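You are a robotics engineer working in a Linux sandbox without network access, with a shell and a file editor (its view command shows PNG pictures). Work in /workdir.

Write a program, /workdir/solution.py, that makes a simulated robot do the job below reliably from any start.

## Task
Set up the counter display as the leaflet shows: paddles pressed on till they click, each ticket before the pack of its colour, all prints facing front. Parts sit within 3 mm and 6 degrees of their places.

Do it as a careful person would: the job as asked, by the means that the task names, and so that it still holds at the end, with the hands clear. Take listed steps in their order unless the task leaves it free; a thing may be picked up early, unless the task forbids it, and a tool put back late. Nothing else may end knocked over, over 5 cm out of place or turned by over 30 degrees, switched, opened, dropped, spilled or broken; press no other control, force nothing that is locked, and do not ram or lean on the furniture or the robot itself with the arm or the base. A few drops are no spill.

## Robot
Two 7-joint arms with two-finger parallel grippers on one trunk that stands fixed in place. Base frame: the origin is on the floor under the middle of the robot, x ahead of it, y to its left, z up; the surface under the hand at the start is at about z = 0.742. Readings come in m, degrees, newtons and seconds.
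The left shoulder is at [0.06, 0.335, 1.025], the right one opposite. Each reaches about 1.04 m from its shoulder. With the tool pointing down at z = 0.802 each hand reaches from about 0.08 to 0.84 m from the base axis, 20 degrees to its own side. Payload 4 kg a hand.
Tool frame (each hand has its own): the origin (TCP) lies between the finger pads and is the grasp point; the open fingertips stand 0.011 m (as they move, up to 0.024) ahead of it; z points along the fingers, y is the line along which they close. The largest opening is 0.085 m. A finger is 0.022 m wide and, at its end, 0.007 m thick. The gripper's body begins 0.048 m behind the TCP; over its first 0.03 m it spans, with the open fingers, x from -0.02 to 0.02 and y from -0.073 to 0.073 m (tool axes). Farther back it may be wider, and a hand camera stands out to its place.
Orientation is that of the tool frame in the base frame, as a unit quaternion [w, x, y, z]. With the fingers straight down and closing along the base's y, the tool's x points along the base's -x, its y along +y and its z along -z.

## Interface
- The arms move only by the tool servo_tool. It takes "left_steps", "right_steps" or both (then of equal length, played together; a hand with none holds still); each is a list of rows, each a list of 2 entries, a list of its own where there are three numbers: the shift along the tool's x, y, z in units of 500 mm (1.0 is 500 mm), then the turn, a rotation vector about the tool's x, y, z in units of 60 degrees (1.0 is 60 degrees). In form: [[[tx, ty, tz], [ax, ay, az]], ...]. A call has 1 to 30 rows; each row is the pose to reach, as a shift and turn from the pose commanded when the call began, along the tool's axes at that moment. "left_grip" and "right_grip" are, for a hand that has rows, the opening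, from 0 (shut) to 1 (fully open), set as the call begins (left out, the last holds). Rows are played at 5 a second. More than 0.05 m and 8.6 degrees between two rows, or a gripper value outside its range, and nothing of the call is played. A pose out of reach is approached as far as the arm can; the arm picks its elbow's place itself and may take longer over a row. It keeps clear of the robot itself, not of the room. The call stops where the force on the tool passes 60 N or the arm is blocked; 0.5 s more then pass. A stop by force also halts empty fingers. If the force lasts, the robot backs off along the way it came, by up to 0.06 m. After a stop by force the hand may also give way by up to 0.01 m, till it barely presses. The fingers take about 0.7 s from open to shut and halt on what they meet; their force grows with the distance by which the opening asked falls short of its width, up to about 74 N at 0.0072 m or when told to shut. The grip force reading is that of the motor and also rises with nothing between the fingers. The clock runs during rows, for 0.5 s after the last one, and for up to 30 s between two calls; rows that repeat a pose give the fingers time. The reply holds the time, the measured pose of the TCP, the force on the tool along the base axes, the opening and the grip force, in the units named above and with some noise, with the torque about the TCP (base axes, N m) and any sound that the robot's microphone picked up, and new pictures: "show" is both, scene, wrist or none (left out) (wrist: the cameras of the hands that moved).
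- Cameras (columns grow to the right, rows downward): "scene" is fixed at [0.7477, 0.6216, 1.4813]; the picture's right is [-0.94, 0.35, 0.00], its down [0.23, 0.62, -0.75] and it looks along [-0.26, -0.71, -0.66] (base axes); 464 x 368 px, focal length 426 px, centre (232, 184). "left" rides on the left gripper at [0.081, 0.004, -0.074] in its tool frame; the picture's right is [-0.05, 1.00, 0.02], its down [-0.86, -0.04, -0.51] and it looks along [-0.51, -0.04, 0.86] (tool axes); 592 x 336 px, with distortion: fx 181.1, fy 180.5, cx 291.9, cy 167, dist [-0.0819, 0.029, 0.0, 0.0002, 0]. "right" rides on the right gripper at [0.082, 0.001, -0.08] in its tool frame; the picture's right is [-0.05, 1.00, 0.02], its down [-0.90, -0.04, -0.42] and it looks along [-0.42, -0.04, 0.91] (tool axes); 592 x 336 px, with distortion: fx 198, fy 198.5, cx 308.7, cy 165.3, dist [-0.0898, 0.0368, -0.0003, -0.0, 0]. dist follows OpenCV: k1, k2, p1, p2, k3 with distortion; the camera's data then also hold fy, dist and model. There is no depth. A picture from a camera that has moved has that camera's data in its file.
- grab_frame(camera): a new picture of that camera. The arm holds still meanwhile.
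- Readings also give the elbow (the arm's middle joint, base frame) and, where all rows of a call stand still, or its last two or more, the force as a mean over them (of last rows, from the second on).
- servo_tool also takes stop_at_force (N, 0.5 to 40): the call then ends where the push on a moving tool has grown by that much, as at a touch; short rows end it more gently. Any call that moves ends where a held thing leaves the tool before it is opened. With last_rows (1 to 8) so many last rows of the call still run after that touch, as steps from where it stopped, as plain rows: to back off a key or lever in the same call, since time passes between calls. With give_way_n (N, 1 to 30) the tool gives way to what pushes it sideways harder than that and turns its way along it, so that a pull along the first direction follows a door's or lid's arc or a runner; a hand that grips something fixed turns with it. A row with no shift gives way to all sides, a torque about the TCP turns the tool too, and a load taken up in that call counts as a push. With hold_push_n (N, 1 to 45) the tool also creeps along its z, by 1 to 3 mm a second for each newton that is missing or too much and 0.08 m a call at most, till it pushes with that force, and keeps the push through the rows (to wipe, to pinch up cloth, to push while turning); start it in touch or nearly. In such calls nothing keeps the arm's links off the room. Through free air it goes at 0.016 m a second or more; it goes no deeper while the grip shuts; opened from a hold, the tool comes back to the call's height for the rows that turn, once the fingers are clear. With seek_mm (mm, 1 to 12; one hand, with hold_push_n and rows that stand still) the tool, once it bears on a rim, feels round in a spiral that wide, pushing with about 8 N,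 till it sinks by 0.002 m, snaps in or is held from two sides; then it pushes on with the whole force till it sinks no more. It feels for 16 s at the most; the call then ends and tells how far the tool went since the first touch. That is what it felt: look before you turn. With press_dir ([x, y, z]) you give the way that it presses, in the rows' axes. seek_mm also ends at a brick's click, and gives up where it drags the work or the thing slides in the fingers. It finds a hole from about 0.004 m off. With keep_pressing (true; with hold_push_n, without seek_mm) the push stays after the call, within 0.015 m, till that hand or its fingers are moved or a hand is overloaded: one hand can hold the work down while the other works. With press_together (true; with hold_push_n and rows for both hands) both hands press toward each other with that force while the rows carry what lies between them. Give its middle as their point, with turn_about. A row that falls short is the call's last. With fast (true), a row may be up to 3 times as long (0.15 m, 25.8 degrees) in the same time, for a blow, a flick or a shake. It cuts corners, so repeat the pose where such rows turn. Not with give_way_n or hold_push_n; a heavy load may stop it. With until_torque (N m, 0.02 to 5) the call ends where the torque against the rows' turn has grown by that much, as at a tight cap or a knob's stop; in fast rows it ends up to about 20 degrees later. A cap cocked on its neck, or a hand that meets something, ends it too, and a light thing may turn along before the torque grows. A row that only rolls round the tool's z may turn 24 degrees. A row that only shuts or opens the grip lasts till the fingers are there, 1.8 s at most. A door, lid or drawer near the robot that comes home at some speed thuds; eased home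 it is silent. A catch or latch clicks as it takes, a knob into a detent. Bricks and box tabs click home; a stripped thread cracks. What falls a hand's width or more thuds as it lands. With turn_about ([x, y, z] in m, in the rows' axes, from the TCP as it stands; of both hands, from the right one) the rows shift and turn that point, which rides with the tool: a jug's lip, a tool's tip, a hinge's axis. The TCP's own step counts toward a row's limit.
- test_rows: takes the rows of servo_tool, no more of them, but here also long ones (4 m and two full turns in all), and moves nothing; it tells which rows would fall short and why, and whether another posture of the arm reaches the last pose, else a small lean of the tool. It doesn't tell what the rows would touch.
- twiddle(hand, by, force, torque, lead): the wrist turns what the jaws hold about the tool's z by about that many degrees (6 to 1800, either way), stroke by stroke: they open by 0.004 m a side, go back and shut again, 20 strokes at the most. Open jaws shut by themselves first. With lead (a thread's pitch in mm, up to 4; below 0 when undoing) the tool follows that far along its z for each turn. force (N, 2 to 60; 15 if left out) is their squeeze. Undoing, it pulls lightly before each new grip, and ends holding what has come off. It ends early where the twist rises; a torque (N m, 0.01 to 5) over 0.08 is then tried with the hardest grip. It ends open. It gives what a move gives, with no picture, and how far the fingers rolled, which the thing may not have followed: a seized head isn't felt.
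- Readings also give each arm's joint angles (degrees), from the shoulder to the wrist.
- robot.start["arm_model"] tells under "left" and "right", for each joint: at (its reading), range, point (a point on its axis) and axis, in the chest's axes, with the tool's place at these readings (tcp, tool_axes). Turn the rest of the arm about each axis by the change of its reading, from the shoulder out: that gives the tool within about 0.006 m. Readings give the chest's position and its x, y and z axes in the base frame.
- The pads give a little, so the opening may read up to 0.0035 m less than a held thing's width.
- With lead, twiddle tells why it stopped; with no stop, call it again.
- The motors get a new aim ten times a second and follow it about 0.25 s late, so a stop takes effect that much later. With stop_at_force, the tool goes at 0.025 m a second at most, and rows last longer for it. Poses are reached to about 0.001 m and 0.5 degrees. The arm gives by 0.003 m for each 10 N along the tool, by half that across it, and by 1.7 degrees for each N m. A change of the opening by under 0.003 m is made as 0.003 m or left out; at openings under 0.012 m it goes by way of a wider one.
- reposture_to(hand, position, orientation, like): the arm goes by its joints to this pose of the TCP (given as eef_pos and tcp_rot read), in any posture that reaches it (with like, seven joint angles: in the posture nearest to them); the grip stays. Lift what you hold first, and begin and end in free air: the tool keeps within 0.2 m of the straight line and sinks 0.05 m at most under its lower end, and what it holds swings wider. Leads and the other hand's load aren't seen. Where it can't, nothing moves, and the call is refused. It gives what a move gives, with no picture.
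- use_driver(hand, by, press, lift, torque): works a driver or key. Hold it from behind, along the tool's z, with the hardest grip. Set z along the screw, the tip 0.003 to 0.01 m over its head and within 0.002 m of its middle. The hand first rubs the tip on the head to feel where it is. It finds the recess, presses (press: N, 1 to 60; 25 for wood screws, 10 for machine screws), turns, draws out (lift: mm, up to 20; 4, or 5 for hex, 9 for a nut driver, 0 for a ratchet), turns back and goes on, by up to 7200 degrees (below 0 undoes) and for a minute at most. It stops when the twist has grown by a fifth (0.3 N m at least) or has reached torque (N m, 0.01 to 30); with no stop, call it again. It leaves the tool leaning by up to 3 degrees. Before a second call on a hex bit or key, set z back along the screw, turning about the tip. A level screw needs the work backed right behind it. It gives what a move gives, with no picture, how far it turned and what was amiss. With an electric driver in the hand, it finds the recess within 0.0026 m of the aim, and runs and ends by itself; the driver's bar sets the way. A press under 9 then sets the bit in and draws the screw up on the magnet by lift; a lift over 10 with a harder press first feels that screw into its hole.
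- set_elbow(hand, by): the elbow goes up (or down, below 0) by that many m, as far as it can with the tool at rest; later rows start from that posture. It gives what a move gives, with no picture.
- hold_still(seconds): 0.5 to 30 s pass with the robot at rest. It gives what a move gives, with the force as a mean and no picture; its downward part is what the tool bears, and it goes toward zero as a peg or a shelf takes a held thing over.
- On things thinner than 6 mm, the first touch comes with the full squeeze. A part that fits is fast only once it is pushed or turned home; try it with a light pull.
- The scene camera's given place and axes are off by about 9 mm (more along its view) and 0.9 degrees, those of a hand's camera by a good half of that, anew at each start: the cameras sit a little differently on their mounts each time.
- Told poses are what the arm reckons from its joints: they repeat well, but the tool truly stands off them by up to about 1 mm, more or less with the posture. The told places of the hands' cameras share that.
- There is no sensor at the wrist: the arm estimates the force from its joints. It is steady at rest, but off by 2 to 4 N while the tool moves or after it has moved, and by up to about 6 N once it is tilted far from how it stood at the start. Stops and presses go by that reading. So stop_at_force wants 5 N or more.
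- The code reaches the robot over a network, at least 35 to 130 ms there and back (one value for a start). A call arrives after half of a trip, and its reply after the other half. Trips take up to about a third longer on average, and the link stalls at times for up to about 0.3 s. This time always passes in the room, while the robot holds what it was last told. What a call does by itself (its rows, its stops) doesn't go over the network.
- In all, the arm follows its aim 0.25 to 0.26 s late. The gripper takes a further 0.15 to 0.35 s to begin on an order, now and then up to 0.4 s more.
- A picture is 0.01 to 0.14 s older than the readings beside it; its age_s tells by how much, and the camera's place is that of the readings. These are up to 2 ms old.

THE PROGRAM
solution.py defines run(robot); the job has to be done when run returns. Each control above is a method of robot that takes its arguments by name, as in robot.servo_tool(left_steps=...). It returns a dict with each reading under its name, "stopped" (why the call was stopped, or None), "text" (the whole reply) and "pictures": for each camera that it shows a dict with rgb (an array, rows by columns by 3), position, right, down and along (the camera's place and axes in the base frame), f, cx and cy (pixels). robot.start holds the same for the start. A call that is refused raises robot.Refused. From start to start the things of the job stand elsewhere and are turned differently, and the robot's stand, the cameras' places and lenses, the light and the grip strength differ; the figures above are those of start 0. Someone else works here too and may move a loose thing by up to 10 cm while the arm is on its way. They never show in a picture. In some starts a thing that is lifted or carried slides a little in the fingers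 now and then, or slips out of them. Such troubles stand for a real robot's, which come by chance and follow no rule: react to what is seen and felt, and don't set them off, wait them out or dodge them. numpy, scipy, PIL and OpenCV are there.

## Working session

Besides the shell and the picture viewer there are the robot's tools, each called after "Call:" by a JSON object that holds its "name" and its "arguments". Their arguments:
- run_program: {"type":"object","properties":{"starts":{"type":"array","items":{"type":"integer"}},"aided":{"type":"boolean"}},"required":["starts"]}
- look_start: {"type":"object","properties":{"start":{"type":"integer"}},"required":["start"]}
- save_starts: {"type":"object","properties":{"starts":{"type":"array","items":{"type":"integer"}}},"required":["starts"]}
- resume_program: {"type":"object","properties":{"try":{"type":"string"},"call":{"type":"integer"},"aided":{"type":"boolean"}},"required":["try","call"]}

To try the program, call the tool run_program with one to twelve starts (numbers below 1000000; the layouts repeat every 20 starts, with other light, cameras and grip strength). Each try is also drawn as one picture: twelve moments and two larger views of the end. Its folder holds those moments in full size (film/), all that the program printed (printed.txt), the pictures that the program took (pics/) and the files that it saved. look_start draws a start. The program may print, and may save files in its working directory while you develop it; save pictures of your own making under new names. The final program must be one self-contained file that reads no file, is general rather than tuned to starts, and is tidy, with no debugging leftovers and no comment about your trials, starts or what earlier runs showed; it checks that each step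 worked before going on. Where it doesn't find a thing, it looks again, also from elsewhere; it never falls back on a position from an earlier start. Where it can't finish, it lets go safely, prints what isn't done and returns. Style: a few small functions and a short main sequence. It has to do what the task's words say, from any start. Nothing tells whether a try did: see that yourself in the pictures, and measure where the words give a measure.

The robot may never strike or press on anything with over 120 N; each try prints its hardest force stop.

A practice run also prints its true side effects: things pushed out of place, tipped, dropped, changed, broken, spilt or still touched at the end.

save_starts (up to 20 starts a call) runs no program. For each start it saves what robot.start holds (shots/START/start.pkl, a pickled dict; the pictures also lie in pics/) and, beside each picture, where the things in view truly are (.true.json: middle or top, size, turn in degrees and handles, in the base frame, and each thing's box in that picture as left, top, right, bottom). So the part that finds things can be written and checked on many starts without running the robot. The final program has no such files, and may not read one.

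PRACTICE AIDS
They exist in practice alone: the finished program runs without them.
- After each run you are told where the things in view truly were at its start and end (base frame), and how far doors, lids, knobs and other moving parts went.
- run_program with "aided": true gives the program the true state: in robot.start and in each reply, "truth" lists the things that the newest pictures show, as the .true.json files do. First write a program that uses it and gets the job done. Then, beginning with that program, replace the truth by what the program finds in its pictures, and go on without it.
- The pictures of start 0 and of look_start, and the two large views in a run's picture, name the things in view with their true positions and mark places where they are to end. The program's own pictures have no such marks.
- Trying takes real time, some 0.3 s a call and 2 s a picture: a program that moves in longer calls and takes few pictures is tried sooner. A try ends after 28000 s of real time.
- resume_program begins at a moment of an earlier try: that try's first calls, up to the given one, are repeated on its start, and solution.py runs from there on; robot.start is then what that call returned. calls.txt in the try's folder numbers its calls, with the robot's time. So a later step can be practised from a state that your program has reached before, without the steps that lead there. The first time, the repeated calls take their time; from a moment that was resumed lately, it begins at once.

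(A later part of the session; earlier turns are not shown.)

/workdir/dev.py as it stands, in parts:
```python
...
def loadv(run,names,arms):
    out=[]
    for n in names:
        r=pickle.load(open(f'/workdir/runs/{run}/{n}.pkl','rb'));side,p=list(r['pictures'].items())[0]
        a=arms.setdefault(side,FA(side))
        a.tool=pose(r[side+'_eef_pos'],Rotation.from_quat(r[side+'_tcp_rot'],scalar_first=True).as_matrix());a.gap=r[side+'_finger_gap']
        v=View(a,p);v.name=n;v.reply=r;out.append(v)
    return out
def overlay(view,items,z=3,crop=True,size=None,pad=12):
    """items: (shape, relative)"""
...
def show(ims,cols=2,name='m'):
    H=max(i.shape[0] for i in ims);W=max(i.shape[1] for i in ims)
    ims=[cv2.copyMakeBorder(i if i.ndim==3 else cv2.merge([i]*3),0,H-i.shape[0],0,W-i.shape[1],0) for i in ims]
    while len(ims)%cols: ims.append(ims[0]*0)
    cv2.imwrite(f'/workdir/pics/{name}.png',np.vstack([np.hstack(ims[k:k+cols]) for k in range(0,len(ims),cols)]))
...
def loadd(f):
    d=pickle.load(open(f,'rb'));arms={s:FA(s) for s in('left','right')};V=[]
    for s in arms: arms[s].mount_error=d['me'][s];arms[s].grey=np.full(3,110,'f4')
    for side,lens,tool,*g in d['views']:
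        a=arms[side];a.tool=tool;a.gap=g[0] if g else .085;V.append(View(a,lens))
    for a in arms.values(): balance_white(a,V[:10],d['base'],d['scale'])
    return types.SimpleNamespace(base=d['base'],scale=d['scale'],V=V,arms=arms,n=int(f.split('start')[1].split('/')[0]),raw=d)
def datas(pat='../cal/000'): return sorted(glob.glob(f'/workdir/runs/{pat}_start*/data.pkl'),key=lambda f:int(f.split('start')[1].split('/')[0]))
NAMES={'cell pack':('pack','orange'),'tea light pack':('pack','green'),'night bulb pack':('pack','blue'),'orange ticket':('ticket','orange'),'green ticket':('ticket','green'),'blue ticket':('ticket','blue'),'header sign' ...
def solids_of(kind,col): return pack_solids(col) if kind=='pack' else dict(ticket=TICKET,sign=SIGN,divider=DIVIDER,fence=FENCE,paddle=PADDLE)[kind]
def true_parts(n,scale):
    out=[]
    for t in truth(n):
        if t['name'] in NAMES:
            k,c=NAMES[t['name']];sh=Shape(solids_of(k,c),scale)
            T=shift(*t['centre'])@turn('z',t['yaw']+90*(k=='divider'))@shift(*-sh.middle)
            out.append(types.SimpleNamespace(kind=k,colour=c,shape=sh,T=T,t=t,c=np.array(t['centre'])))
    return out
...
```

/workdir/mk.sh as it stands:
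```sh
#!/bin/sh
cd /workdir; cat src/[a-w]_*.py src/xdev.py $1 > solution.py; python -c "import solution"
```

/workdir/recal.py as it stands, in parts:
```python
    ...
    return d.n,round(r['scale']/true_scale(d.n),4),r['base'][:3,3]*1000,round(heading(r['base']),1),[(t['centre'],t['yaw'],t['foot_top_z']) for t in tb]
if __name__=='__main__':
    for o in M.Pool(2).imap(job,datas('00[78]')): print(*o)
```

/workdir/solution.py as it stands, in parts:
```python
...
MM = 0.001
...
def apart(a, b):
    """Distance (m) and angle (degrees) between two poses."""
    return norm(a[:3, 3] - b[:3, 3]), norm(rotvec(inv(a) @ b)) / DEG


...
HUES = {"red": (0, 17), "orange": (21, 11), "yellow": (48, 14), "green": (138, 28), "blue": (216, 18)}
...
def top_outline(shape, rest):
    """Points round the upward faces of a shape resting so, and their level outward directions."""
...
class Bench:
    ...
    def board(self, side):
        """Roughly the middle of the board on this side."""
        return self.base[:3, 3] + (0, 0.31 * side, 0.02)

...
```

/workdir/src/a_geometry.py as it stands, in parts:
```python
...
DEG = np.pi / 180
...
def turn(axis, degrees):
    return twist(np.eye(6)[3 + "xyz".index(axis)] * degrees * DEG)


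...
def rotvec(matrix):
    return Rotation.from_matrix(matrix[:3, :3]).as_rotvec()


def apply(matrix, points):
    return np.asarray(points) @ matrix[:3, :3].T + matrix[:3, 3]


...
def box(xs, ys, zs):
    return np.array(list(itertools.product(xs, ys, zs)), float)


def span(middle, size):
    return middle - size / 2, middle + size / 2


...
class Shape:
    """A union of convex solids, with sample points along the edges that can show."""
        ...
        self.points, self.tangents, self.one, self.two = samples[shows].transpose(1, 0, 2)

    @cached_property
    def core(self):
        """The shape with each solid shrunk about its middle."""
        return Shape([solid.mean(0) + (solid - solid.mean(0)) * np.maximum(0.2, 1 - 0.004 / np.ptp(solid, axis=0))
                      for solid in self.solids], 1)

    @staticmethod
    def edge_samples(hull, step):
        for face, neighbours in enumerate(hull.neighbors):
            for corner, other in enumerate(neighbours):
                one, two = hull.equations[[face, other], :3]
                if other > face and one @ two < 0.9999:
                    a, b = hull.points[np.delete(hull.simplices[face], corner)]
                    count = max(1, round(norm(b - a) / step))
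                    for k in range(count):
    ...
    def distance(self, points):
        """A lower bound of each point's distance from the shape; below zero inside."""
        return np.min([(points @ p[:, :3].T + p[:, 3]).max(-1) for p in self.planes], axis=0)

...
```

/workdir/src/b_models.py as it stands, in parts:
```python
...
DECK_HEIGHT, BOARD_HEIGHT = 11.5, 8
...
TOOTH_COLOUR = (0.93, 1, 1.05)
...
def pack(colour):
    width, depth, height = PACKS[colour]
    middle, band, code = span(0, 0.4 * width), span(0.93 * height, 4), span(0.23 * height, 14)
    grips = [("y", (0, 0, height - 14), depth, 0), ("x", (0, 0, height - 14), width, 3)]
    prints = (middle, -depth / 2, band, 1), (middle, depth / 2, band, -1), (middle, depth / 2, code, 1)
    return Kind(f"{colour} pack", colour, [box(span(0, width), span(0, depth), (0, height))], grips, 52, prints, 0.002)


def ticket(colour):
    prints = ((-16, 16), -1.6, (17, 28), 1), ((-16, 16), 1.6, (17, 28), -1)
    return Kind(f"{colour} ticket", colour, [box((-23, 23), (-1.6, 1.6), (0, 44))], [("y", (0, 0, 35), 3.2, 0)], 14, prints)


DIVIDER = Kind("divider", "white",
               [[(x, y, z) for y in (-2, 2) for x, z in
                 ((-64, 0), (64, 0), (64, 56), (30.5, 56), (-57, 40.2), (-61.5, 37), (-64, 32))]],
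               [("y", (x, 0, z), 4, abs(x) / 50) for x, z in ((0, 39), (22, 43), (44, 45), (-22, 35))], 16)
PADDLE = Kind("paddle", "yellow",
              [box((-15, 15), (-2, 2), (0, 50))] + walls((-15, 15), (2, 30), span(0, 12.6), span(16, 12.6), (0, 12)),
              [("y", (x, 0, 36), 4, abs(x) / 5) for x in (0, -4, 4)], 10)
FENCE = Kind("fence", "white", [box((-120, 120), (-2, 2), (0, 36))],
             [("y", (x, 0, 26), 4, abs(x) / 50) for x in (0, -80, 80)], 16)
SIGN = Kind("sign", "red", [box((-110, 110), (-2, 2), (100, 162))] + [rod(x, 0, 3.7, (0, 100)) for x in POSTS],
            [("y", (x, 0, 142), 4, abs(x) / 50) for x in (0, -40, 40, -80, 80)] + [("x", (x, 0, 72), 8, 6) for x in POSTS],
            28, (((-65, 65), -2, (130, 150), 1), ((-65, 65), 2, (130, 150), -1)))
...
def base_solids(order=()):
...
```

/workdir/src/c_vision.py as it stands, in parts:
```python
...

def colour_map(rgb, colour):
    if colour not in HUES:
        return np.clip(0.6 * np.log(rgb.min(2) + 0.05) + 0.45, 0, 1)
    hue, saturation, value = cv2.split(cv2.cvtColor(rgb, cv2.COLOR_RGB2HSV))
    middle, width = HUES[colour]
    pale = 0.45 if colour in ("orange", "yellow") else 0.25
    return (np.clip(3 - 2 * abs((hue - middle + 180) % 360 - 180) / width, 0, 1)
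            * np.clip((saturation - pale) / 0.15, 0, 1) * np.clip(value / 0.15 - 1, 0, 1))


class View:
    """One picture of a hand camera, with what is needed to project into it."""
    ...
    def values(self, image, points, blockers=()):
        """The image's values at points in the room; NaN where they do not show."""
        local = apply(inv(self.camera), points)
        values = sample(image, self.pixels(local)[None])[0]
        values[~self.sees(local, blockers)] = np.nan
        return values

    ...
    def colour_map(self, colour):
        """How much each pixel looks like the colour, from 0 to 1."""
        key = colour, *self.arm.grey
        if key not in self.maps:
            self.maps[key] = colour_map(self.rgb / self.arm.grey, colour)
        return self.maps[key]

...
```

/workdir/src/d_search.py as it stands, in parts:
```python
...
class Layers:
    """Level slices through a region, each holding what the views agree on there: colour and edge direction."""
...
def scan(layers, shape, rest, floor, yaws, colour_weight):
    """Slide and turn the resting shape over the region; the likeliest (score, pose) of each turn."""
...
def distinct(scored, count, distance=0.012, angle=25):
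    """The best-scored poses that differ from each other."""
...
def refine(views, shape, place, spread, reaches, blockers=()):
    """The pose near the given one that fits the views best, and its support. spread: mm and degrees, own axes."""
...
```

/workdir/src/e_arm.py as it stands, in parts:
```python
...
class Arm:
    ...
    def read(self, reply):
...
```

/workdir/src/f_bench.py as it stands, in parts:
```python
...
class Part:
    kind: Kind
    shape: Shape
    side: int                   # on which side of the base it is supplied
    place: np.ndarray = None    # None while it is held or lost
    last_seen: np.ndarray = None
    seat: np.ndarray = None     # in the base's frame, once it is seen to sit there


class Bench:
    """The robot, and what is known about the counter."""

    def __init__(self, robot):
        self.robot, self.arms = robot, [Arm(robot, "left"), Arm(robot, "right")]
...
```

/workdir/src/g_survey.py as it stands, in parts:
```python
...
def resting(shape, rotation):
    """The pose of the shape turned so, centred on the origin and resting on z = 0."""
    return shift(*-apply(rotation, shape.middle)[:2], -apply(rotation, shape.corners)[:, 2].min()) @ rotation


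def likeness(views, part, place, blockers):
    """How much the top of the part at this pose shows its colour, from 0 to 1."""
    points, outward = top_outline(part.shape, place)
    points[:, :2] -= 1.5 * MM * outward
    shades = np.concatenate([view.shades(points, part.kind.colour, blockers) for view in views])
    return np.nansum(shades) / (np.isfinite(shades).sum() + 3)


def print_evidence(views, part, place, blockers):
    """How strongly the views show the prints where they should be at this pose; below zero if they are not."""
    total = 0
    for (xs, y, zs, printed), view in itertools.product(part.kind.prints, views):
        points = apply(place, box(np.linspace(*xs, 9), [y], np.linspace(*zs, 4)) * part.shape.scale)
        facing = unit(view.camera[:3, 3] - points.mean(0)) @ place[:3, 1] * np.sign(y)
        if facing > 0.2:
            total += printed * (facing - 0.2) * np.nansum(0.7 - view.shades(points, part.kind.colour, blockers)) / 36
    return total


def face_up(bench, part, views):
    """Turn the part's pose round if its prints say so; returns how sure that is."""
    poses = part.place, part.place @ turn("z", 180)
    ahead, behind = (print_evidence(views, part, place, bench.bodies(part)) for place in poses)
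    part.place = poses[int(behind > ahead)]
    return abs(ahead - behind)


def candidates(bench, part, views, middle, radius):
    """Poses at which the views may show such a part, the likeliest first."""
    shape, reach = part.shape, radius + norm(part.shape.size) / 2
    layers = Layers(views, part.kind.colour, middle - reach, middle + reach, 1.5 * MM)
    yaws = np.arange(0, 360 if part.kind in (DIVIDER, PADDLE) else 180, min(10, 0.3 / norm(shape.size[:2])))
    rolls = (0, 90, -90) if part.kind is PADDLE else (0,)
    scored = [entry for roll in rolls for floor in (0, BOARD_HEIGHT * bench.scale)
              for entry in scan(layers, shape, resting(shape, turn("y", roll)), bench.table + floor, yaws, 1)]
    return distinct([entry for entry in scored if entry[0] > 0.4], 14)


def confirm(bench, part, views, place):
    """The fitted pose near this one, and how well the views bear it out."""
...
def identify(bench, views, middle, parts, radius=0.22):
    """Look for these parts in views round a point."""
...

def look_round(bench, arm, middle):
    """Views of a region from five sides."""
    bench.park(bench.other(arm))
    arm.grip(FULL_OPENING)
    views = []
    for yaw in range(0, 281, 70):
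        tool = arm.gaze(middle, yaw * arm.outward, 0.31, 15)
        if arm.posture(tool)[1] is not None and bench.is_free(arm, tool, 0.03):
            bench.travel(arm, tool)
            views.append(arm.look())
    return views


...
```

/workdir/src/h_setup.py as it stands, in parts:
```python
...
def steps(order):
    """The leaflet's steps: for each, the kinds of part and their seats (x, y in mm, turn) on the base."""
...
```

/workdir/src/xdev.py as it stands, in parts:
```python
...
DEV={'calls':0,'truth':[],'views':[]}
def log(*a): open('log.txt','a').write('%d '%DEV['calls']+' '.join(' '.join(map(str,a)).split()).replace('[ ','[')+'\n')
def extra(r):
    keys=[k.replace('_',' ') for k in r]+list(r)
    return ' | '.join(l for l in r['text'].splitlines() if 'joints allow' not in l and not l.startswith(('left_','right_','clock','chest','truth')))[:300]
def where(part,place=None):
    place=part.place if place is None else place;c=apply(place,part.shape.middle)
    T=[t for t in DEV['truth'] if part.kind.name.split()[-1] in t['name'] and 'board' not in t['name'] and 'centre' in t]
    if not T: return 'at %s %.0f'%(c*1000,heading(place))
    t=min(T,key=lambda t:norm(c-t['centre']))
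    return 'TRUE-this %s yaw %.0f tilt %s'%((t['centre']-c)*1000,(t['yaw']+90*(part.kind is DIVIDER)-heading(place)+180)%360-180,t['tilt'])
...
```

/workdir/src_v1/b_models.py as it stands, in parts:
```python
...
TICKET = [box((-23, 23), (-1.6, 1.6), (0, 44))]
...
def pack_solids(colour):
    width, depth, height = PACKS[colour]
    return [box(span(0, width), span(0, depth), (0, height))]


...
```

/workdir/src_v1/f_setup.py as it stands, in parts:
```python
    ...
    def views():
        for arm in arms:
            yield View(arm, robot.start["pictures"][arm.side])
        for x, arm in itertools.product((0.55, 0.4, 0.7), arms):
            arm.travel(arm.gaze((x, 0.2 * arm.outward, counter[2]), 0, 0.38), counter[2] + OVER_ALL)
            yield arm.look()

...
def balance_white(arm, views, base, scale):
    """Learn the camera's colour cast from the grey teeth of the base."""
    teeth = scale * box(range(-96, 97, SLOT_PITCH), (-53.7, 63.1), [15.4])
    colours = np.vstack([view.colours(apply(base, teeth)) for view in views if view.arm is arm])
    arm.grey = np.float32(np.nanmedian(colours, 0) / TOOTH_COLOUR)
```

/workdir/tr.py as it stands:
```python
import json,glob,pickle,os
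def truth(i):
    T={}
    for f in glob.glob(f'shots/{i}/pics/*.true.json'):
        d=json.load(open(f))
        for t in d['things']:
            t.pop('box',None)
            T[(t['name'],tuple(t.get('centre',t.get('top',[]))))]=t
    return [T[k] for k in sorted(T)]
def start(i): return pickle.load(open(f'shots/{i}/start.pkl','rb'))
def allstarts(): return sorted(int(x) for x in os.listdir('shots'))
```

```bash
cd /workdir && grep -E "^[0-9]+ . 1 t" runs/009_start9/log.txt | cut -c1-110; grep -m1 -o "stopped in row.*" runs/009_start9/log.txt; cat > rp.py <<'E'
"""replay: R=Run('009_start9'); b=R.bench(call); v=R.view(call,b)"""
from dev import *
import os
class Run:
    def __init__(s,name):
        s.dir='/workdir/runs/'+name;s.rec={}
        with open(s.dir+'/views.pkl','rb') as f:
            while True:
                try: r=pickle.load(f);s.rec[r['call']]=r
                except EOFError: break
        pics=sorted((int(os.path.basename(p).split('_')[0]),p) for p in glob.glob(s.dir+'/pics/*.png') if not os.path.basename(p).startswith('000'))
        s.pic=dict(zip(sorted(s.rec),[p for _,p in pics][-len(s.rec):]))
    def bench(s,call):
        r=s.rec[call];b=Bench(types.SimpleNamespace(start=pickle.load(open('/workdir/shots/0/start.pkl','rb'))))
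        b.base,b.scale,b.leaflet=r['base'],r['scale'],r['leaflet'];order=('orange','green','blue');b.base_shape=Shape(base_solids(order),b.scale)
        kinds={k.name:k for st in steps(order) for k,_ in st}
        for name,place,seat,last in r['parts']:
            k=kinds[name];p=Part(k,Shape(k.solids,b.scale),-1 if k.prints else 1);p.place,p.seat,p.last_seen=place,seat,last;b.parts.append(p)
        for a in b.arms:
            a.__dict__.update(r['arms'][a.side]);a.part=None if a.part is None else b.parts[a.part]
        return b
    def view(s,call,b):
        r=s.rec[call];a=b.arms[r['side']=='right'];keep=a.tool,a.gap;a.tool,a.gap=r['arms'][a.side]['tool'],r['arms'][a.side]['gap']
        v=View(a,{**r['lens'],'rgb':cv2.imread(s.pic[call])[...,::-1]});a.tool,a.gap=keep;v.call=call;v.truth=r['truth'];return v
    def raw(s,call,z=1):
        im=cv2.resize(cv2.imread(s.pic[call])[::-1,::-1],None,fx=z,fy=z,interpolation=cv2.INTER_CUBIC if z>1 else cv2.INTER_AREA);im=(255*(im/255)**.8).astype('u1');cv2.putText(im,f'{s.dir.split("start")[1]}:{call}',(3,14),0,.5,(0,255,255),1);return im
if __name__=='__main__':
    ims=[];z=float(sys.argv[1]);cols=int(sys.argv[2])
    for a in sys.argv[3:]:
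        if '_' in a: R=Run(a)
        elif '-' in a: lo,hi=map(int,a.split('-'));ims+=[R.raw(c,z) for c in R.rec if lo<=c<=hi]
        else: ims.append(R.raw(int(a),z))
    show(ims,cols)
E
python - <<'E'
s=open('/workdir/dev.py').read()
s=s.replace("    for a in arms.values(): balance_white(a,V[:10],d['base'],d['scale'])\n","""    teeth=apply(d['base'],d['scale']*box(range(-96,97,32),(-53.7,63.1),[15.4]))
    for a in arms.values(): a.grey=np.float32(np.nanmedian(np.vstack([v.values(v.rgb,teeth) for v in V[:10] if v.arm is a]),0)/TOOTH_COLOUR)
""")
s=s.replace("return pack_solids(col) if kind=='pack' else dict(ticket=TICKET,sign=SIGN,divider=DIVIDER,fence=FENCE,paddle=PADDLE)[kind]","return kind_of(kind,col).solids\ndef kind_of(kind,col): return pack(col) if kind=='pack' else ticket(col) if kind=='ticket' else dict(sign=SIGN,divider=DIVIDER,fence=FENCE,paddle=PADDLE)[kind]")
open('/workdir/dev.py','w').write(s)
E
cat > t3.py <<'E'
from rp import *
ims=[]
for n,c in(('009_start9',115),('009_start0',114)):
    R=Run(n);b=R.bench(c);a=[a for a in b.arms if a.part][0]
    for v in(R.view(c-1,b),R.view(c,b)):
        ims.append(overlay(v,[(a.part.shape,inv(v.camera)@a.tool@a.held),(b.base_shape,inv(v.camera)@b.base)],size=(900,520)))
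show(ims,2)
E
python t3.py
```

```text
26 l 1 t 52.7 [492.4 -60.8 888.6] e [0.2 0. 0.4] 0.2 F [-0.4 1.6 0.4] gap 85.0 0.1 [40 45 4 70 -11 66 -83] lef
69 r 1 t 125.3 [485.3 -116.2 882.7] e [-0.3 0.2 -0.2] 0.3 F [2.2 -0.3 -0.4] gap 85.0 0.0 [-9 44 -52 93 30 59 -
95 l 1 t 187.3 [300.3 499.5 1020.1] e [0.3 -0.5 0.1] 0.2 F [-0.3 1.2 -1.5] gap 12.0 0.2 [-107 26 -98 110 27 75
101 l 1 t 197.4 [489.3 249.7 808.2] e [0.2 0.1 0.3] 0.2 F [-1.4 0.5 1.1] gap 3.6 17.1 [-20 66 -70 90 58 86 -27
135 l 1 t 233.9 [479.4 39. 834.3] e [-0.3 0.4 -0.3] 0.2 F [0.1 1.6 -1.5] gap 13.9 0.2 [0 70 -86 106 90 85 83] 
142 l 1 t 244.1 [465.6 39.5 877.3] e [0.4 0.6 0.1] 0.2 F [0.5 2.1 -2.1] gap 10.1 0.1 [-1 66 -89 106 85 87 84] 
145 l 1 t 251.4 [507.2 290.8 985. ] e [0.7 1.4 -0.5] 0.5 F [1.1 1. -1.8] gap 10.1 0.0 [-38 47 -82 89 46 85 -18
150 l 1 t 257.7 [506.1 289.8 811.6] e [-0.3 0.6 -0.9] 0.2 F [0. 2. -0.9] gap 3.6 16.8 [-33 59 -69 104 63 66 -3
154 l 1 t 267.1 [508.8 35.5 1020.3] e [0.4 0.3 -0. ] 0.4 F [-0.3 1.7 -1.8] gap 3.6 16.8 [2 58 -90 65 60 102 11
191 l 1 t 295.6 [507. 34.7 839.8] e [-0.9 0. 0. ] 0.4 F [0.9 1.4 -1.2] gap 13.9 0.0 [2 69 -79 81 69 86 107] le
198 l 1 t 304.7 [506.1 32.5 884.7] e [-1.1 0.3 0. ] 0.4 F [-0.6 1.1 -2.1] gap 24.0 0.0 [3 65 -80 78 65 89 109]
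201 l 1 t 312.0 [491.6 278.4 986.1] e [-1.1 -0.1 0.4] 0.3 F [1.1 -0.1 0.1] gap 24.0 0.0 [-33 34 -63 91 29 74 -
206 l 1 t 318.5 [490.8 276.7 807.7] e [-1.3 -0.3 0.2] 0.3 F [0.5 0.3 -0.5] gap 3.6 17.1 [-24 46 -49 106 46 49 
210 l 1 t 328.2 [507.4 34.8 1015.9] e [-1. -0.4 0.6] 0.3 F [0.3 0.5 -1.4] gap 3.6 17.1 [2 57 -88 66 59 101 117
stopped in row 5 (left hand): the force on the tool changed by as much as was asked; the commanded pose now lies on the row's line, as far along as the tool got left joints allow a turn about the tool's z of: [90.0, -250.0] | stopped in row 5 (left hand): the force on the tool changed by as much as was asked; the commanded pose now lies on the row's line, as far along as the tool got
```

View /workdir/pics/m.png

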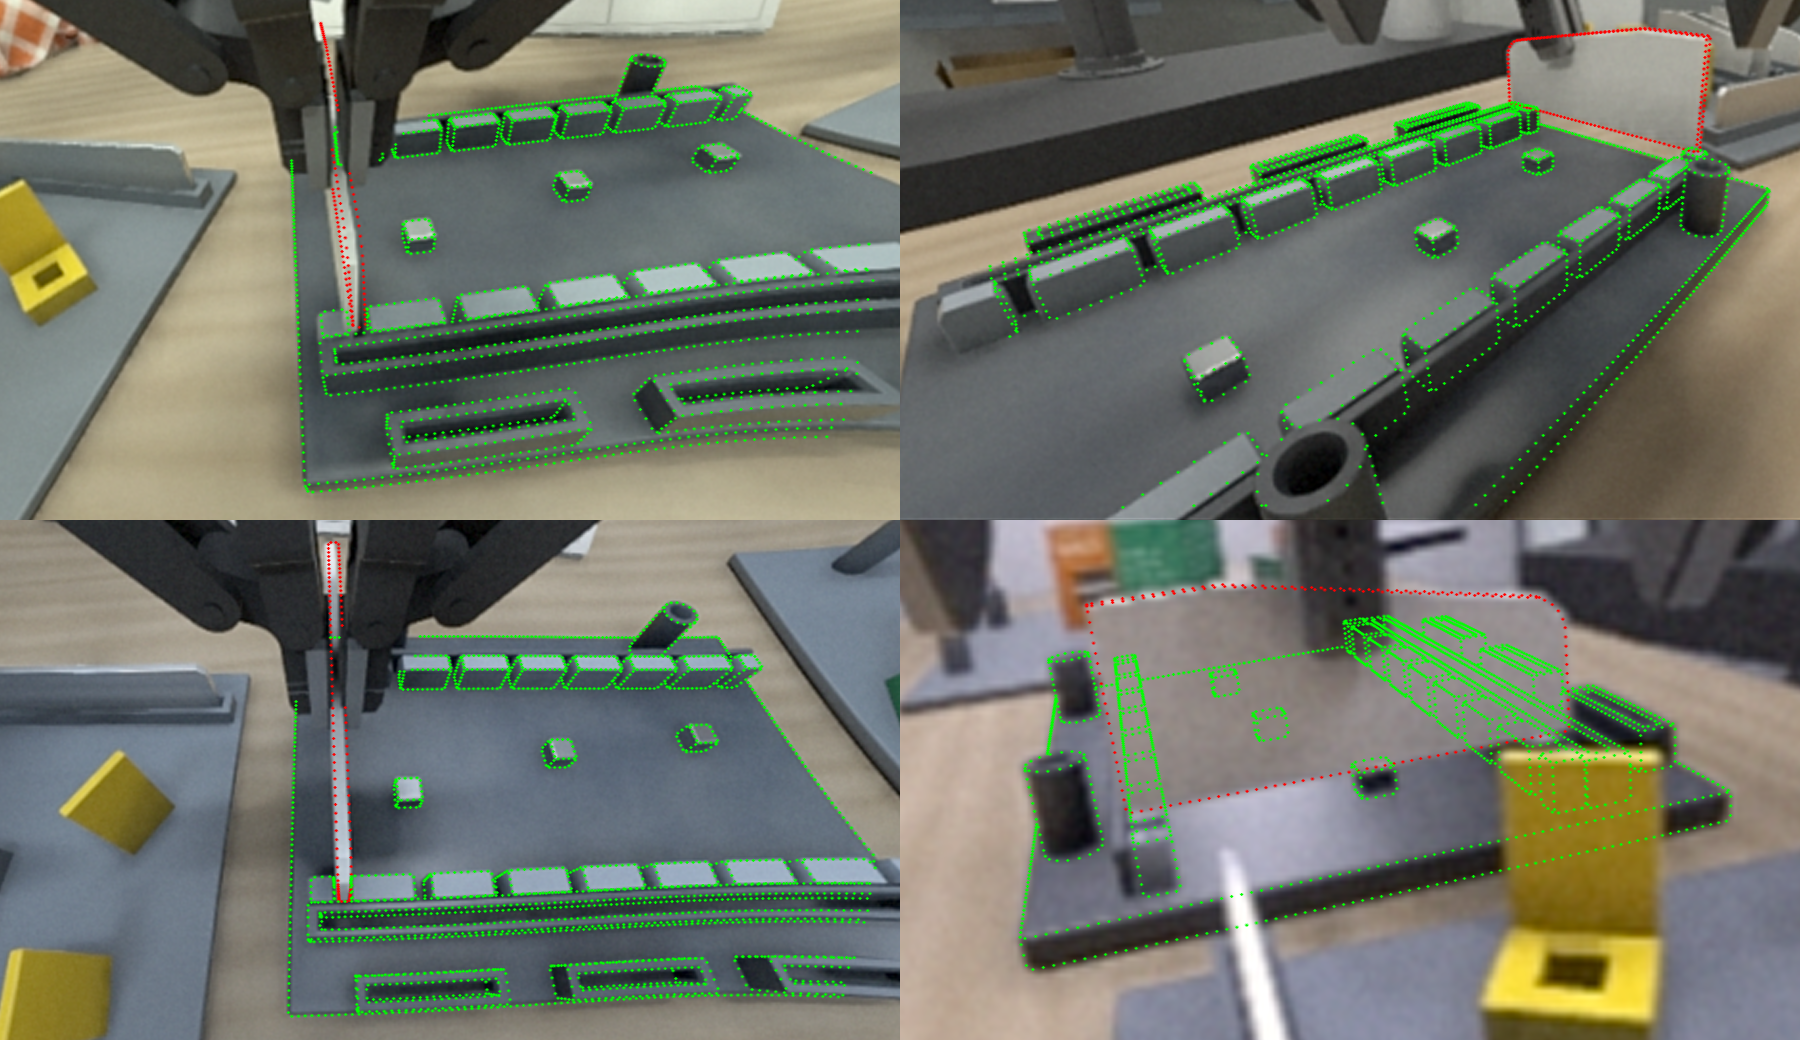

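```bash
cd /workdir
python - <<'E'
def sub(f,a,b):
    s=open(f).read();assert a in s,(f,a);open(f,'w').write(s.replace(a,b))
s=open('src/g_survey.py').read()
a=s.index('def likeness');b=s.index('def print_evidence')
open('src/g_survey.py','w').write(s[:a]+'''def likeness(views, part, place, blockers):
    """How much the part's top at this pose shows its colour, or stands out bright if it is clear; from 0 to 1."""
    points, outward = top_outline(part.shape, place)

    def shades(offset):
        moved = points + np.pad(outward, ((0, 0), (0, 1))) * offset * MM
        return np.concatenate([view.shades(moved, part.kind.colour, blockers) for view in views])

    like = shades(-1.7) if part.kind.colour in HUES else np.clip((shades(-1.9) - shades(3)) / 0.1, 0, 1)
    return np.nansum(like) / (np.isfinite(like).sum() + 3)


'''+s[b:])
E
cat > t4.py <<'E'
from dev import *
import dev,multiprocessing as M
cv2.setNumThreads(1)
dev.where=lambda *a:''
def mkbench(d):
    b=Bench(types.SimpleNamespace(start=pickle.load(open('/workdir/shots/0/start.pkl','rb'))));b.base,b.scale=d.base,d.scale;order=('orange','green','blue');b.base_shape=Shape(base_solids(order),b.scale)
    b.parts=[Part(k,Shape(k.solids,b.scale),-1 if k.prints else 1) for st in steps(order) for k,_ in st];return b
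def job(f):
    d=loadd(f);P=true_parts(d.n,d.scale);b=mkbench(d);t0=time.time();out=[]
    for side,V in((1,d.V[16:21]),(-1,d.V[11:16])):
        ps=[p for p in b.parts if p.side==side];identify(b,V,b.board(side),ps)
        for p in ps:
            if p.place is None: out.append(p.kind.name+' MISSING');continue
            c=apply(p.place,p.shape.middle);q=min(P,key=lambda q:norm(q.c-c));e=norm(q.c-c)*1000;a=apart(p.place,q.T)[1]
            bad=e>2.2 or (a>8 and q.t['tilt']<45 and p.kind is not FENCE)
            out.append('%s%.0f'%(p.kind.name.split()[-1][:3],100*confirm(b,p,V,p.place)[1])+('/%.1f'%face_up(b,p,V) if p.kind.prints else '')+(' !!(%.1f,%.0f)'%(e,a) if bad else ''))
        fl=[]
        for k in {p.kind for p in ps}:
            p=Part(k,Shape(k.solids,b.scale),side);fl.append((max([confirm(b,p,V,T)[1] for T in candidates(b,p,V,b.board(side),.22)]+[0]),k.name))
        out.append('[false %.2f %s]'%max(fl))
    return '%d %.0fs '%(d.n,time.time()-t0)+' '.join(out)
if __name__=='__main__':
    for o in M.Pool(2).imap(job,datas()): print(o)
E
export OMP_NUM_THREADS=1 OPENBLAS_NUM_THREADS=1; time python t4.py
```

```text
1 22s div89 div89 div88 div91 pad75 pad74 pad67 fen87 [false 0.00 paddle] pac50/1.0 pac63/0.8 pac79/0.9 tic65/1.5 tic47/1.2 tic51/1.6 sig85/1.1 [false 0.00 sign]
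2 24s div89 div87 div87 div84 pad67 pad62 pad61 fen79 [false 0.00 paddle] pac56/0.7 pac71/0.7 pac80/0.8 tic36/0.5 tic47/0.1 !!(1.4,180) tic52/1.5 sig80/1.7 [false 0.08 green ticket]
4 24s div82 div83 !!(2.6,1) div81 divider MISSING pad70 pad66 pad66 !!(2.3,1) fen78 !!(5.3,7) [false 0.00 paddle] pac80/0.8 pac85/0.8 pac82/0.8 tic58/0.3 !!(8.1,4) tic51/0.5 tic83/0.3 sig79/1.2 [false 0.04 sign]
5 24s div75 div65 div66 div64 pad36 paddle MISSING paddle MISSING fen66 [false 0.34 paddle] pac72/1.4 pac73/0.9 pac73/1.2 tic39/1.4 tic44/1.9 tic44/2.0 sig79/1.2 [false 0.01 blue ticket]
6 24s div87 div85 div84 div85 pad69 pad63 pad62 fen82 !!(3.7,0) [false 0.00 paddle] pac85/1.3 pac84/1.1 pac78/1.3 tic64/0.8 !!(5.4,1) green ticket MISSING blue ticket MISSING sig72/1.1 [false 0.35 blue ticket]
9 23s div86 div85 div86 div90 pad55 pad53 pad48 fen78 !!(2.4,7) [false 0.03 fence] pac70/1.3 pac60/1.3 pac83/1.2 tic44/2.0 green ticket MISSING tic41/1.6 !!(2.2,0) sig78/1.1 [false 0.26 green ticket]
10 22s div89 div88 div79 div84 pad69 pad66 pad61 fen69 !!(3.6,4) [false 0.00 paddle] pac80/0.7 pac69/0.8 pac83/1.2 tic63/1.0 tic54/0.3 !!(4.7,4) tic41/0.5 sig74/1.1 [false 0.22 orange ticket]
11 22s div92 div88 div87 div80 pad79 pad78 pad71 fen86 [false 0.00 paddle] pac78/1.0 pac86/0.8 pac84/0.8 tic58/1.0 tic39/1.3 !!(3.3,4) tic72/0.4 sig82/1.0 [false 0.00 sign]
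13 24s div90 div87 div84 div85 pad47 pad46 pad43 fen88 [false 0.00 paddle] pac69/0.7 pac74/0.6 pac74/1.1 tic36/0.4 !!(2.2,1) tic37/0.5 tic74/0.4 !!(2.3,1) sig61/1.4 [false 0.03 orange ticket]
16 27s div85 div86 div84 div83 pad67 pad62 pad51 fen83 [false 0.00 paddle] pac60/0.7 pac62/0.9 pac76/0.6 orange ticket MISSING green ticket MISSING tic80/0.6 sig65/1.8 [false 0.32 orange ticket]
17 25s div89 div83 div87 div82 pad68 pad64 pad64 fen80 !!(3.9,1) [false 0.00 paddle] pac85/1.0 pac86/1.1 pac89/0.8 tic66/0.5 green ticket MISSING tic50/0.5 sig79/1.0 [false 0.31 green ticket]
18 25s div86 div86 div86 div82 pad67 pad59 pad58 fen67 [false 0.04 fence] pac62/1.6 pac78/1.0 pac85/1.7 tic48/0.7 green ticket MISSING tic55/0.8 sig77/1.2 [false 0.32 blue ticket]
real	2m26.843s
user	4m43.589s
sys	0m3.017s
```

```bash
cd /workdir && cat > t3.py <<'E'
from t4 import *
ims=[]
for n,name in((4,'orange ticket'),(6,'green ticket'),(16,'green ticket'),(5,'paddle'),(6,'fence'),(9,'fence')):
    d=loadd(f'cal/000_start{n}/data.pkl');P=true_parts(d.n,d.scale);b=mkbench(d);q=[q for q in P if kind_of(q.kind,q.colour).name==name][0]
    p=[p for p in b.parts if p.kind.name==name][0];V=d.V[16:21] if p.side>0 else d.V[11:16]
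    T,s=confirm(b,p,V,q.T);print(n,name,s,likeness(V,p,T,[]),(inv(q.T)@T)[:3,3]*1000,rotvec(inv(q.T)@T)/DEG)
    ims+=[overlay(v,[(p.shape,inv(v.camera)@T)],size=(340,240),pad=6) for v in V]
show(ims,5)
E
python t3.py
```

```text
4 orange ticket 0.44007332669417104 0.5076412536937338 [-0.13 -0.89 -0.03] [-0.02 -0.21 -0.71]
6 green ticket 0.23671346913899402 0.3069206196102288 [ 0.36 -0.15  0.01] [-0.19 -0.25  0.66]
16 green ticket 0.153125675785239 0.2049037360156756 [0.01 0.05 0.52] [-0.22 -0.02 -1.01]
5 paddle 0.2607413491956891 0.36466263943031185 [-0.37  0.51 -0.3 ] [ 0.32 -0.13  0.09]
6 fence 0.8308756888948913 0.9353766291396423 [-0.49 -0.11  0.1 ] [-0.4  -0.01  0.24]
9 fence 0.7591676449956276 0.9074191863130526 [-0.29  3.98 -0.68] [ 6.26 -0.16  0.18]
```

View /workdir/pics/m.png

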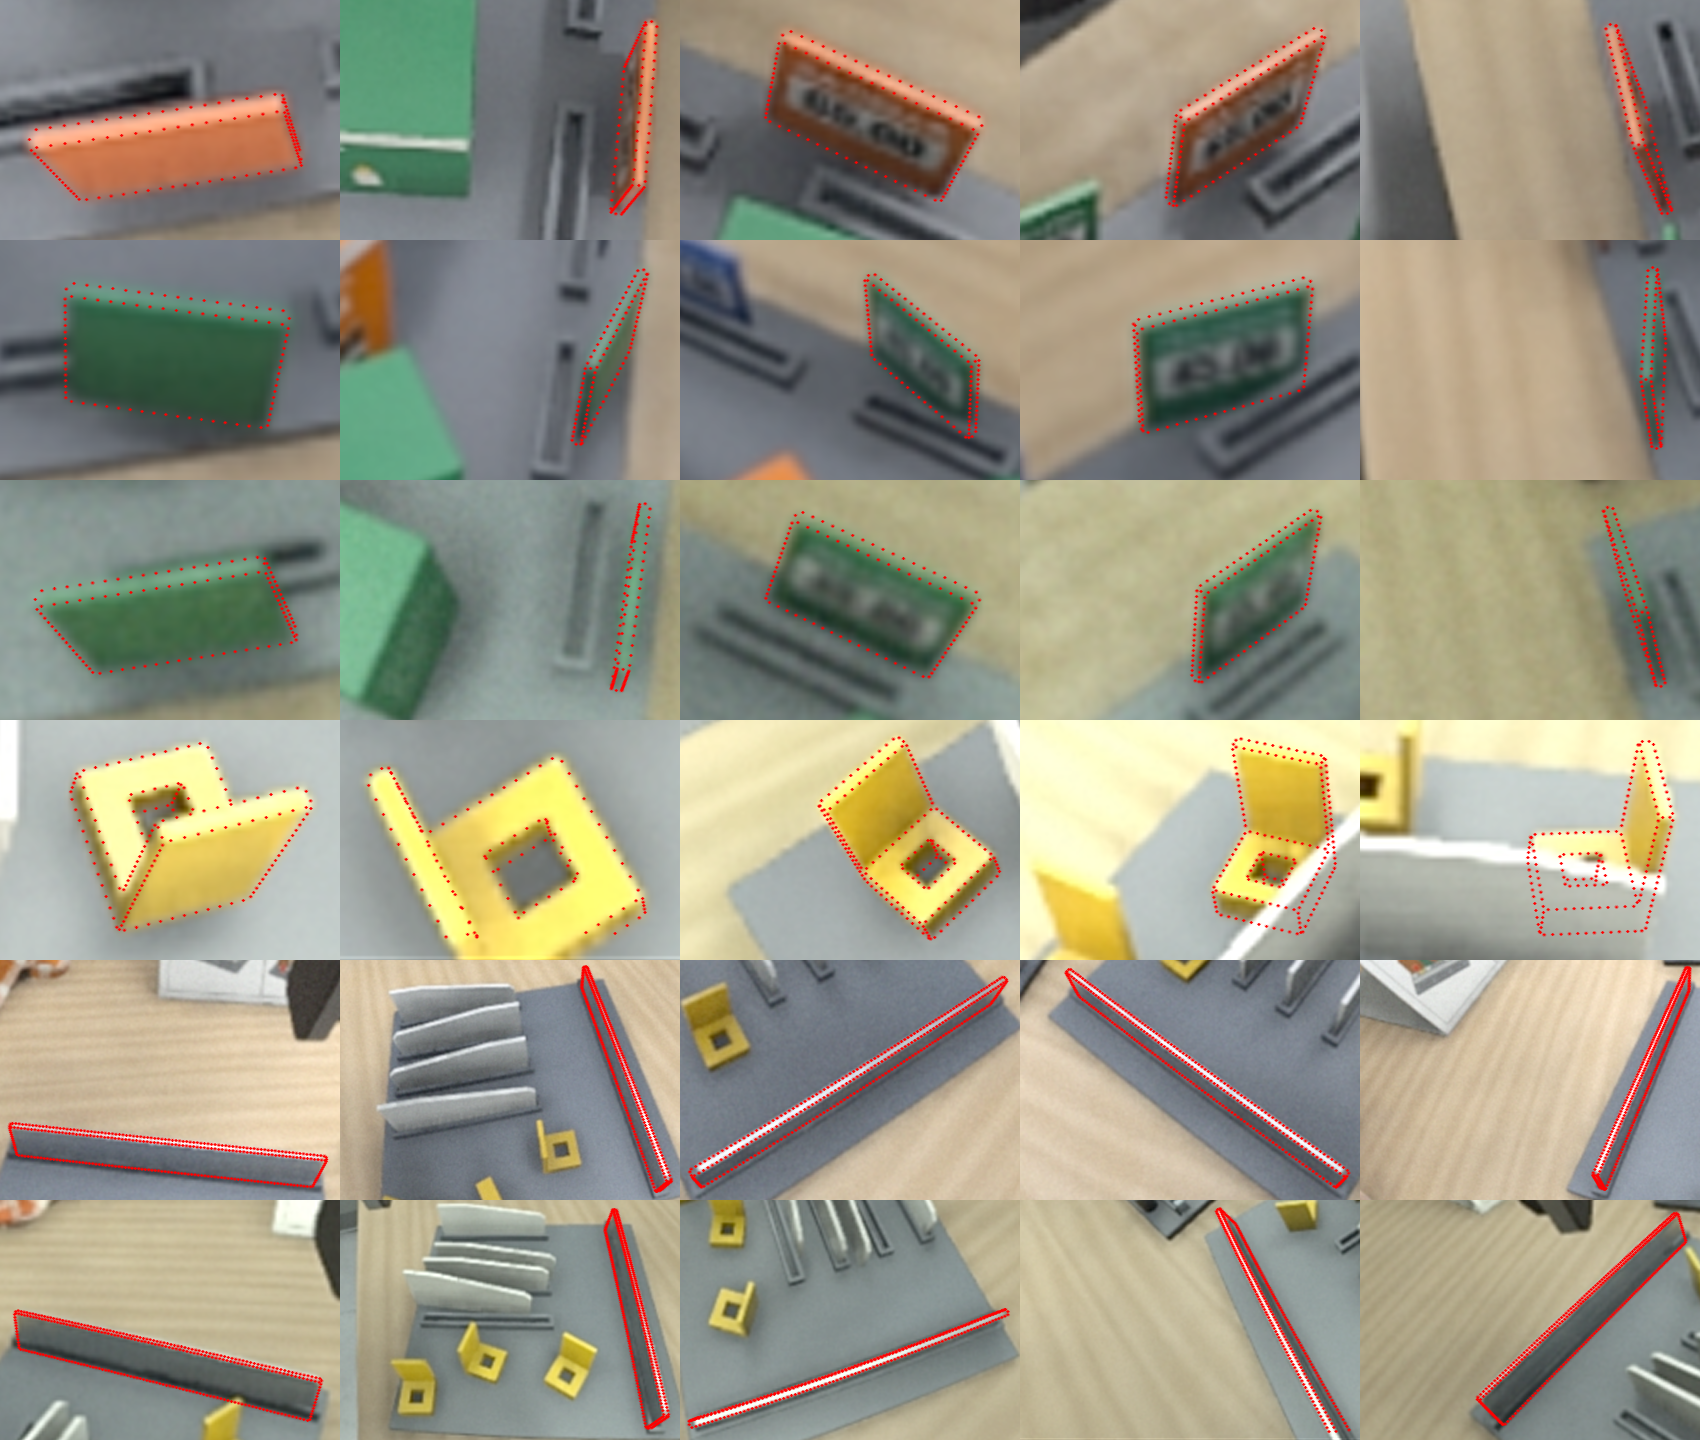

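```bash
cd /workdir && cat > ed.py <<'E'
def sub(f,a,b):
    f='/workdir/src/'+f;s=open(f).read();assert s.count(a)==1,(f,a,s.count(a));open(f,'w').write(s.replace(a,b))
def cut(f,a,b,new):
    f='/workdir/src/'+f;s=open(f).read();i=s.index(a);j=s.index(b,i+1) if b else len(s);open(f,'w').write(s[:i]+new+s[j:])
E
python - <<'E'
from ed import *
cut('a_geometry.py','    def core(','    @staticmethod','''    def filling(self):
        """Points scattered through the shape's inside."""
        points = np.random.default_rng(0).uniform(self.low, self.high, (2000, 3))
        return points[self.distance(points) < -MM][:100]

''')
cut('g_survey.py','def likeness','def print_evidence','''def likeness(views, part, place, blockers):
    """Whether the part's colour shows at this pose, or the bright top edge of a clear part; from 0 to 1."""
    def shades(points):
        return np.concatenate([view.shades(points, part.kind.colour, blockers) for view in views])

    if part.kind.colour in HUES:
        like = shades(apply(place, part.shape.filling)) / 0.35
    else:
        points, outward = top_outline(part.shape, place)
        outward = np.pad(outward, ((0, 0), (0, 1))) * MM
        like = np.clip((shades(points - 1.9 * outward) - shades(points + 3 * outward)) / 0.1, 0, 1) / 0.8
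    return min(1, np.nansum(like) / (np.isfinite(like).sum() + 3))


''')
cut('g_survey.py','def candidates','def look_round','''def candidates(bench, part, views, middle, radius, count):
    """Poses at which the views may show such a part, the likeliest first."""
    shape, reach = part.shape, radius + norm(part.shape.size) / 2
    layers = Layers(views, part.kind.colour, middle - reach, middle + reach, 1.5 * MM)
    yaws = np.arange(0, 360 if part.kind in (DIVIDER, PADDLE) else 180, min(10, 0.35 / norm(shape.size[:2])))
    rolls = (0, 90, -90) if part.kind is PADDLE else (0,)
    scored = [entry for roll in rolls for floor in (0, BOARD_HEIGHT * bench.scale)
              for entry in scan(layers, shape, resting(shape, turn("y", roll)), bench.table + floor, yaws, 1)]
    return distinct([entry for entry in scored if entry[0] > 0.4], count)


def confirm(bench, part, views, place, spread=(2, 2, 0.3, 1, 0.3, 3)):
    """The fitted pose of a resting part near this one, and how well the views bear it out."""
    bodies = bench.bodies(part)
    blockers = bodies + [(part.holder, place)] * bool(part.shape.size[1] < 0.01 and place[2, 2] > 0.9)
    place, support = refine(views, part.shape, place, spread, (4, 3, 2, 1.5), blockers)
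    inside = apply(place, part.shape.filling)
    if any((shape.distance(apply(inv(at), inside)) < 0).mean() > 0.1 for shape, at in bodies):
        return place, 0
    return place, support * likeness(views, part, place, blockers)


def identify(bench, views, middle, parts, radius=0.22):
    """Look for these parts in views round a point."""
    for kind in sorted({part.kind for part in parts}, key=lambda kind: (-np.ptp(np.vstack(kind.solids)), kind.name)):
        wanted = [part for part in parts if part.kind is kind]
        for place in candidates(bench, wanted[0], views, middle, radius, 5 * len(wanted)):
            place, score = confirm(bench, wanted[0], views, place)
            if score > 0.4:
                part = wanted.pop(0)
                part.place, part.last_seen = place, place[:3, 3]
                sure = face_up(bench, part, views)
                log('   found', kind.name, '%.2f sure %.2f' % (score, sure), where(part))  # DEV
            if not wanted:
                break


''')
sub('f_bench.py','''once it is seen to sit there
''','''once it is seen to sit there

    @cached_property
    def holder(self):
        """A slot of the kind that may hide a plate's foot."""
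        return Shape([box(span(0, self.shape.size[0] / MM + 6), (-5, 5), (-1, 10))], MM, 50 * MM)
''')
sub('c_vision.py','''def colour_map(rgb, colour):
    if colour not in HUES:
        return np.clip(0.6 * np.log(rgb.min(2) + 0.05) + 0.45, 0, 1)
    hue, saturation, value = cv2.split(cv2.cvtColor(rgb, cv2.COLOR_RGB2HSV))
''','''def colour_map(rgb, grey, colour):
    if colour not in HUES:
        return np.clip(0.6 * np.log((rgb / grey).min(2) + 0.05) + 0.45, 0, 1)
    hue, saturation, value = cv2.split(cv2.cvtColor(rgb / grey, cv2.COLOR_RGB2HSV))
    saturation += 0.15 * np.clip((rgb[..., :2].min(2) - 240) / 10, 0, 1)
''')
sub('c_vision.py','colour_map(self.rgb / self.arm.grey, colour)','colour_map(self.rgb, self.arm.grey, colour)')
sub('c_vision.py','pale = 0.45 if colour in ("orange", "yellow") else 0.25','pale = 0.2 if colour in ("green", "blue") else 0.45')
E
sed -i 's/b.board(side),.22)/b.board(side),.22,7)/' t4.py; sed -i "s/ps=\[p for p in b.parts if p.side==side\];identify(b,V,b.board(side),ps)/ps=[p for p in b.parts if p.side==side];t1=time.time();identify(b,V,b.board(side),ps);out.append('%.0fs'%(time.time()-t1))/" t4.py
export OMP_NUM_THREADS=1 OPENBLAS_NUM_THREADS=1; time python t4.py
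```

```text
1 18s 4s div97 div95 div96 div94 pad86 pad87 pad83 fen93 !!(4.2,1) [false 0.11 fence] 3s pac89/1.0 pac93/1.0 pac89/0.9 tic83/1.5 tic77/1.3 tic83/1.5 sig58/0.8 !!(7.8,2) [false 0.59 blue ticket]
2 19s 5s div93 div92 div94 div93 pad83 pad83 pad81 fen87 [false 0.00 paddle] 4s pac91/0.7 pac92/0.7 pac91/0.8 tic63/0.5 !!(7.6,0) tic80/0.0 !!(1.5,179) tic84/1.5 !!(2.2,1) sig83/1.9 [false 0.57 blue ticket]
4 18s 5s div93 div90 div93 !!(2.3,1) divider MISSING pad80 pad78 !!(2.3,1) pad79 fen89 !!(5.3,1) [false 0.00 paddle] 4s pac86/0.8 pac91/0.8 pac83/0.8 tic71/0.4 !!(8.7,1) tic86/0.6 tic87/0.2 sig83/2.1 [false 0.00 sign]
5 18s 4s div77 div71 div64 div72 pad82 pad81 pad80 fen81 [false 0.02 fence] 4s pac87/1.4 pac86/1.0 pac89/1.3 tic64/1.5 tic75/2.0 tic71/1.9 sig84/1.3 [false 0.54 orange ticket]
6 17s 4s div93 div92 div95 div95 pad83 pad87 pad78 fen94 !!(2.7,1) [false 0.00 paddle] 3s pac90/1.3 pac89/1.1 pac88/1.3 tic64/0.6 !!(7.5,1) tic59/0.6 !!(7.6,1) tic76/0.7 sig80/1.5 [false 0.00 sign]
9 17s 4s div94 div93 div92 divider MISSING pad85 pad53 !!(7.1,2) pad82 fen91 [false 0.05 fence] 3s pac87/1.3 pac90/1.3 pac91/1.2 tic82/2.0 tic77/1.0 tic71/1.6 sig83/1.5 [false 0.52 blue ticket]
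10 16s 4s div93 div94 div86 div87 pad75 pad86 pad85 fen85 !!(5.4,0) [false 0.00 paddle] 3s pac86/0.7 pac86/0.8 pac88/1.2 tic59/0.4 !!(8.1,1) tic41/0.2 !!(8.2,1) tic67/0.5 sig79/1.4 [false 0.27 orange ticket]
11 16s 4s div95 div94 div94 div94 pad87 pad88 pad87 fen89 !!(10.2,1) [false 0.00 paddle] 3s pac87/1.0 pac95/0.9 pac89/0.8 tic86/1.0 tic74/1.1 tic81/0.3 sig85/1.4 [false 0.00 sign]
13 17s 4s div94 div94 div93 div95 pad60 !!(7.8,2) pad57 !!(7.7,1) pad83 fen95 [false 0.00 paddle] 3s pac77/0.7 pac81/0.7 pac80/1.1 tic73/0.4 tic67/0.5 tic69/0.4 sig62/1.6 !!(4.6,3) [false 0.39 orange ticket]
16 18s 4s div93 div92 div93 div92 pad84 pad81 pad79 fen93 !!(3.8,0) [false 0.00 paddle] 4s pac81/0.7 pac87/0.9 pac84/0.6 tic62/0.4 !!(7.4,0) tic56/0.6 !!(7.4,1) tic85/0.6 sig70/2.4 [false 0.00 sign]
17 18s 4s div95 div94 div94 div93 pad87 pad85 pad83 fen93 [false 0.00 paddle] 3s pac96/1.0 pac93/1.1 pac93/0.8 tic87/0.5 tic77/1.0 tic76/0.5 sig83/1.5 [false 0.47 orange ticket]
18 18s 5s div91 div93 div90 div93 pad80 pad76 pad79 fen77 !!(8.8,1) [false 0.00 paddle] 3s pac89/1.6 pac91/1.0 pac93/1.7 tic67/0.7 tic78/0.7 tic77/0.8 sig80/1.4 [false 0.42 blue ticket]
real	1m47.622s
user	3m28.818s
sys	0m3.003s
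```

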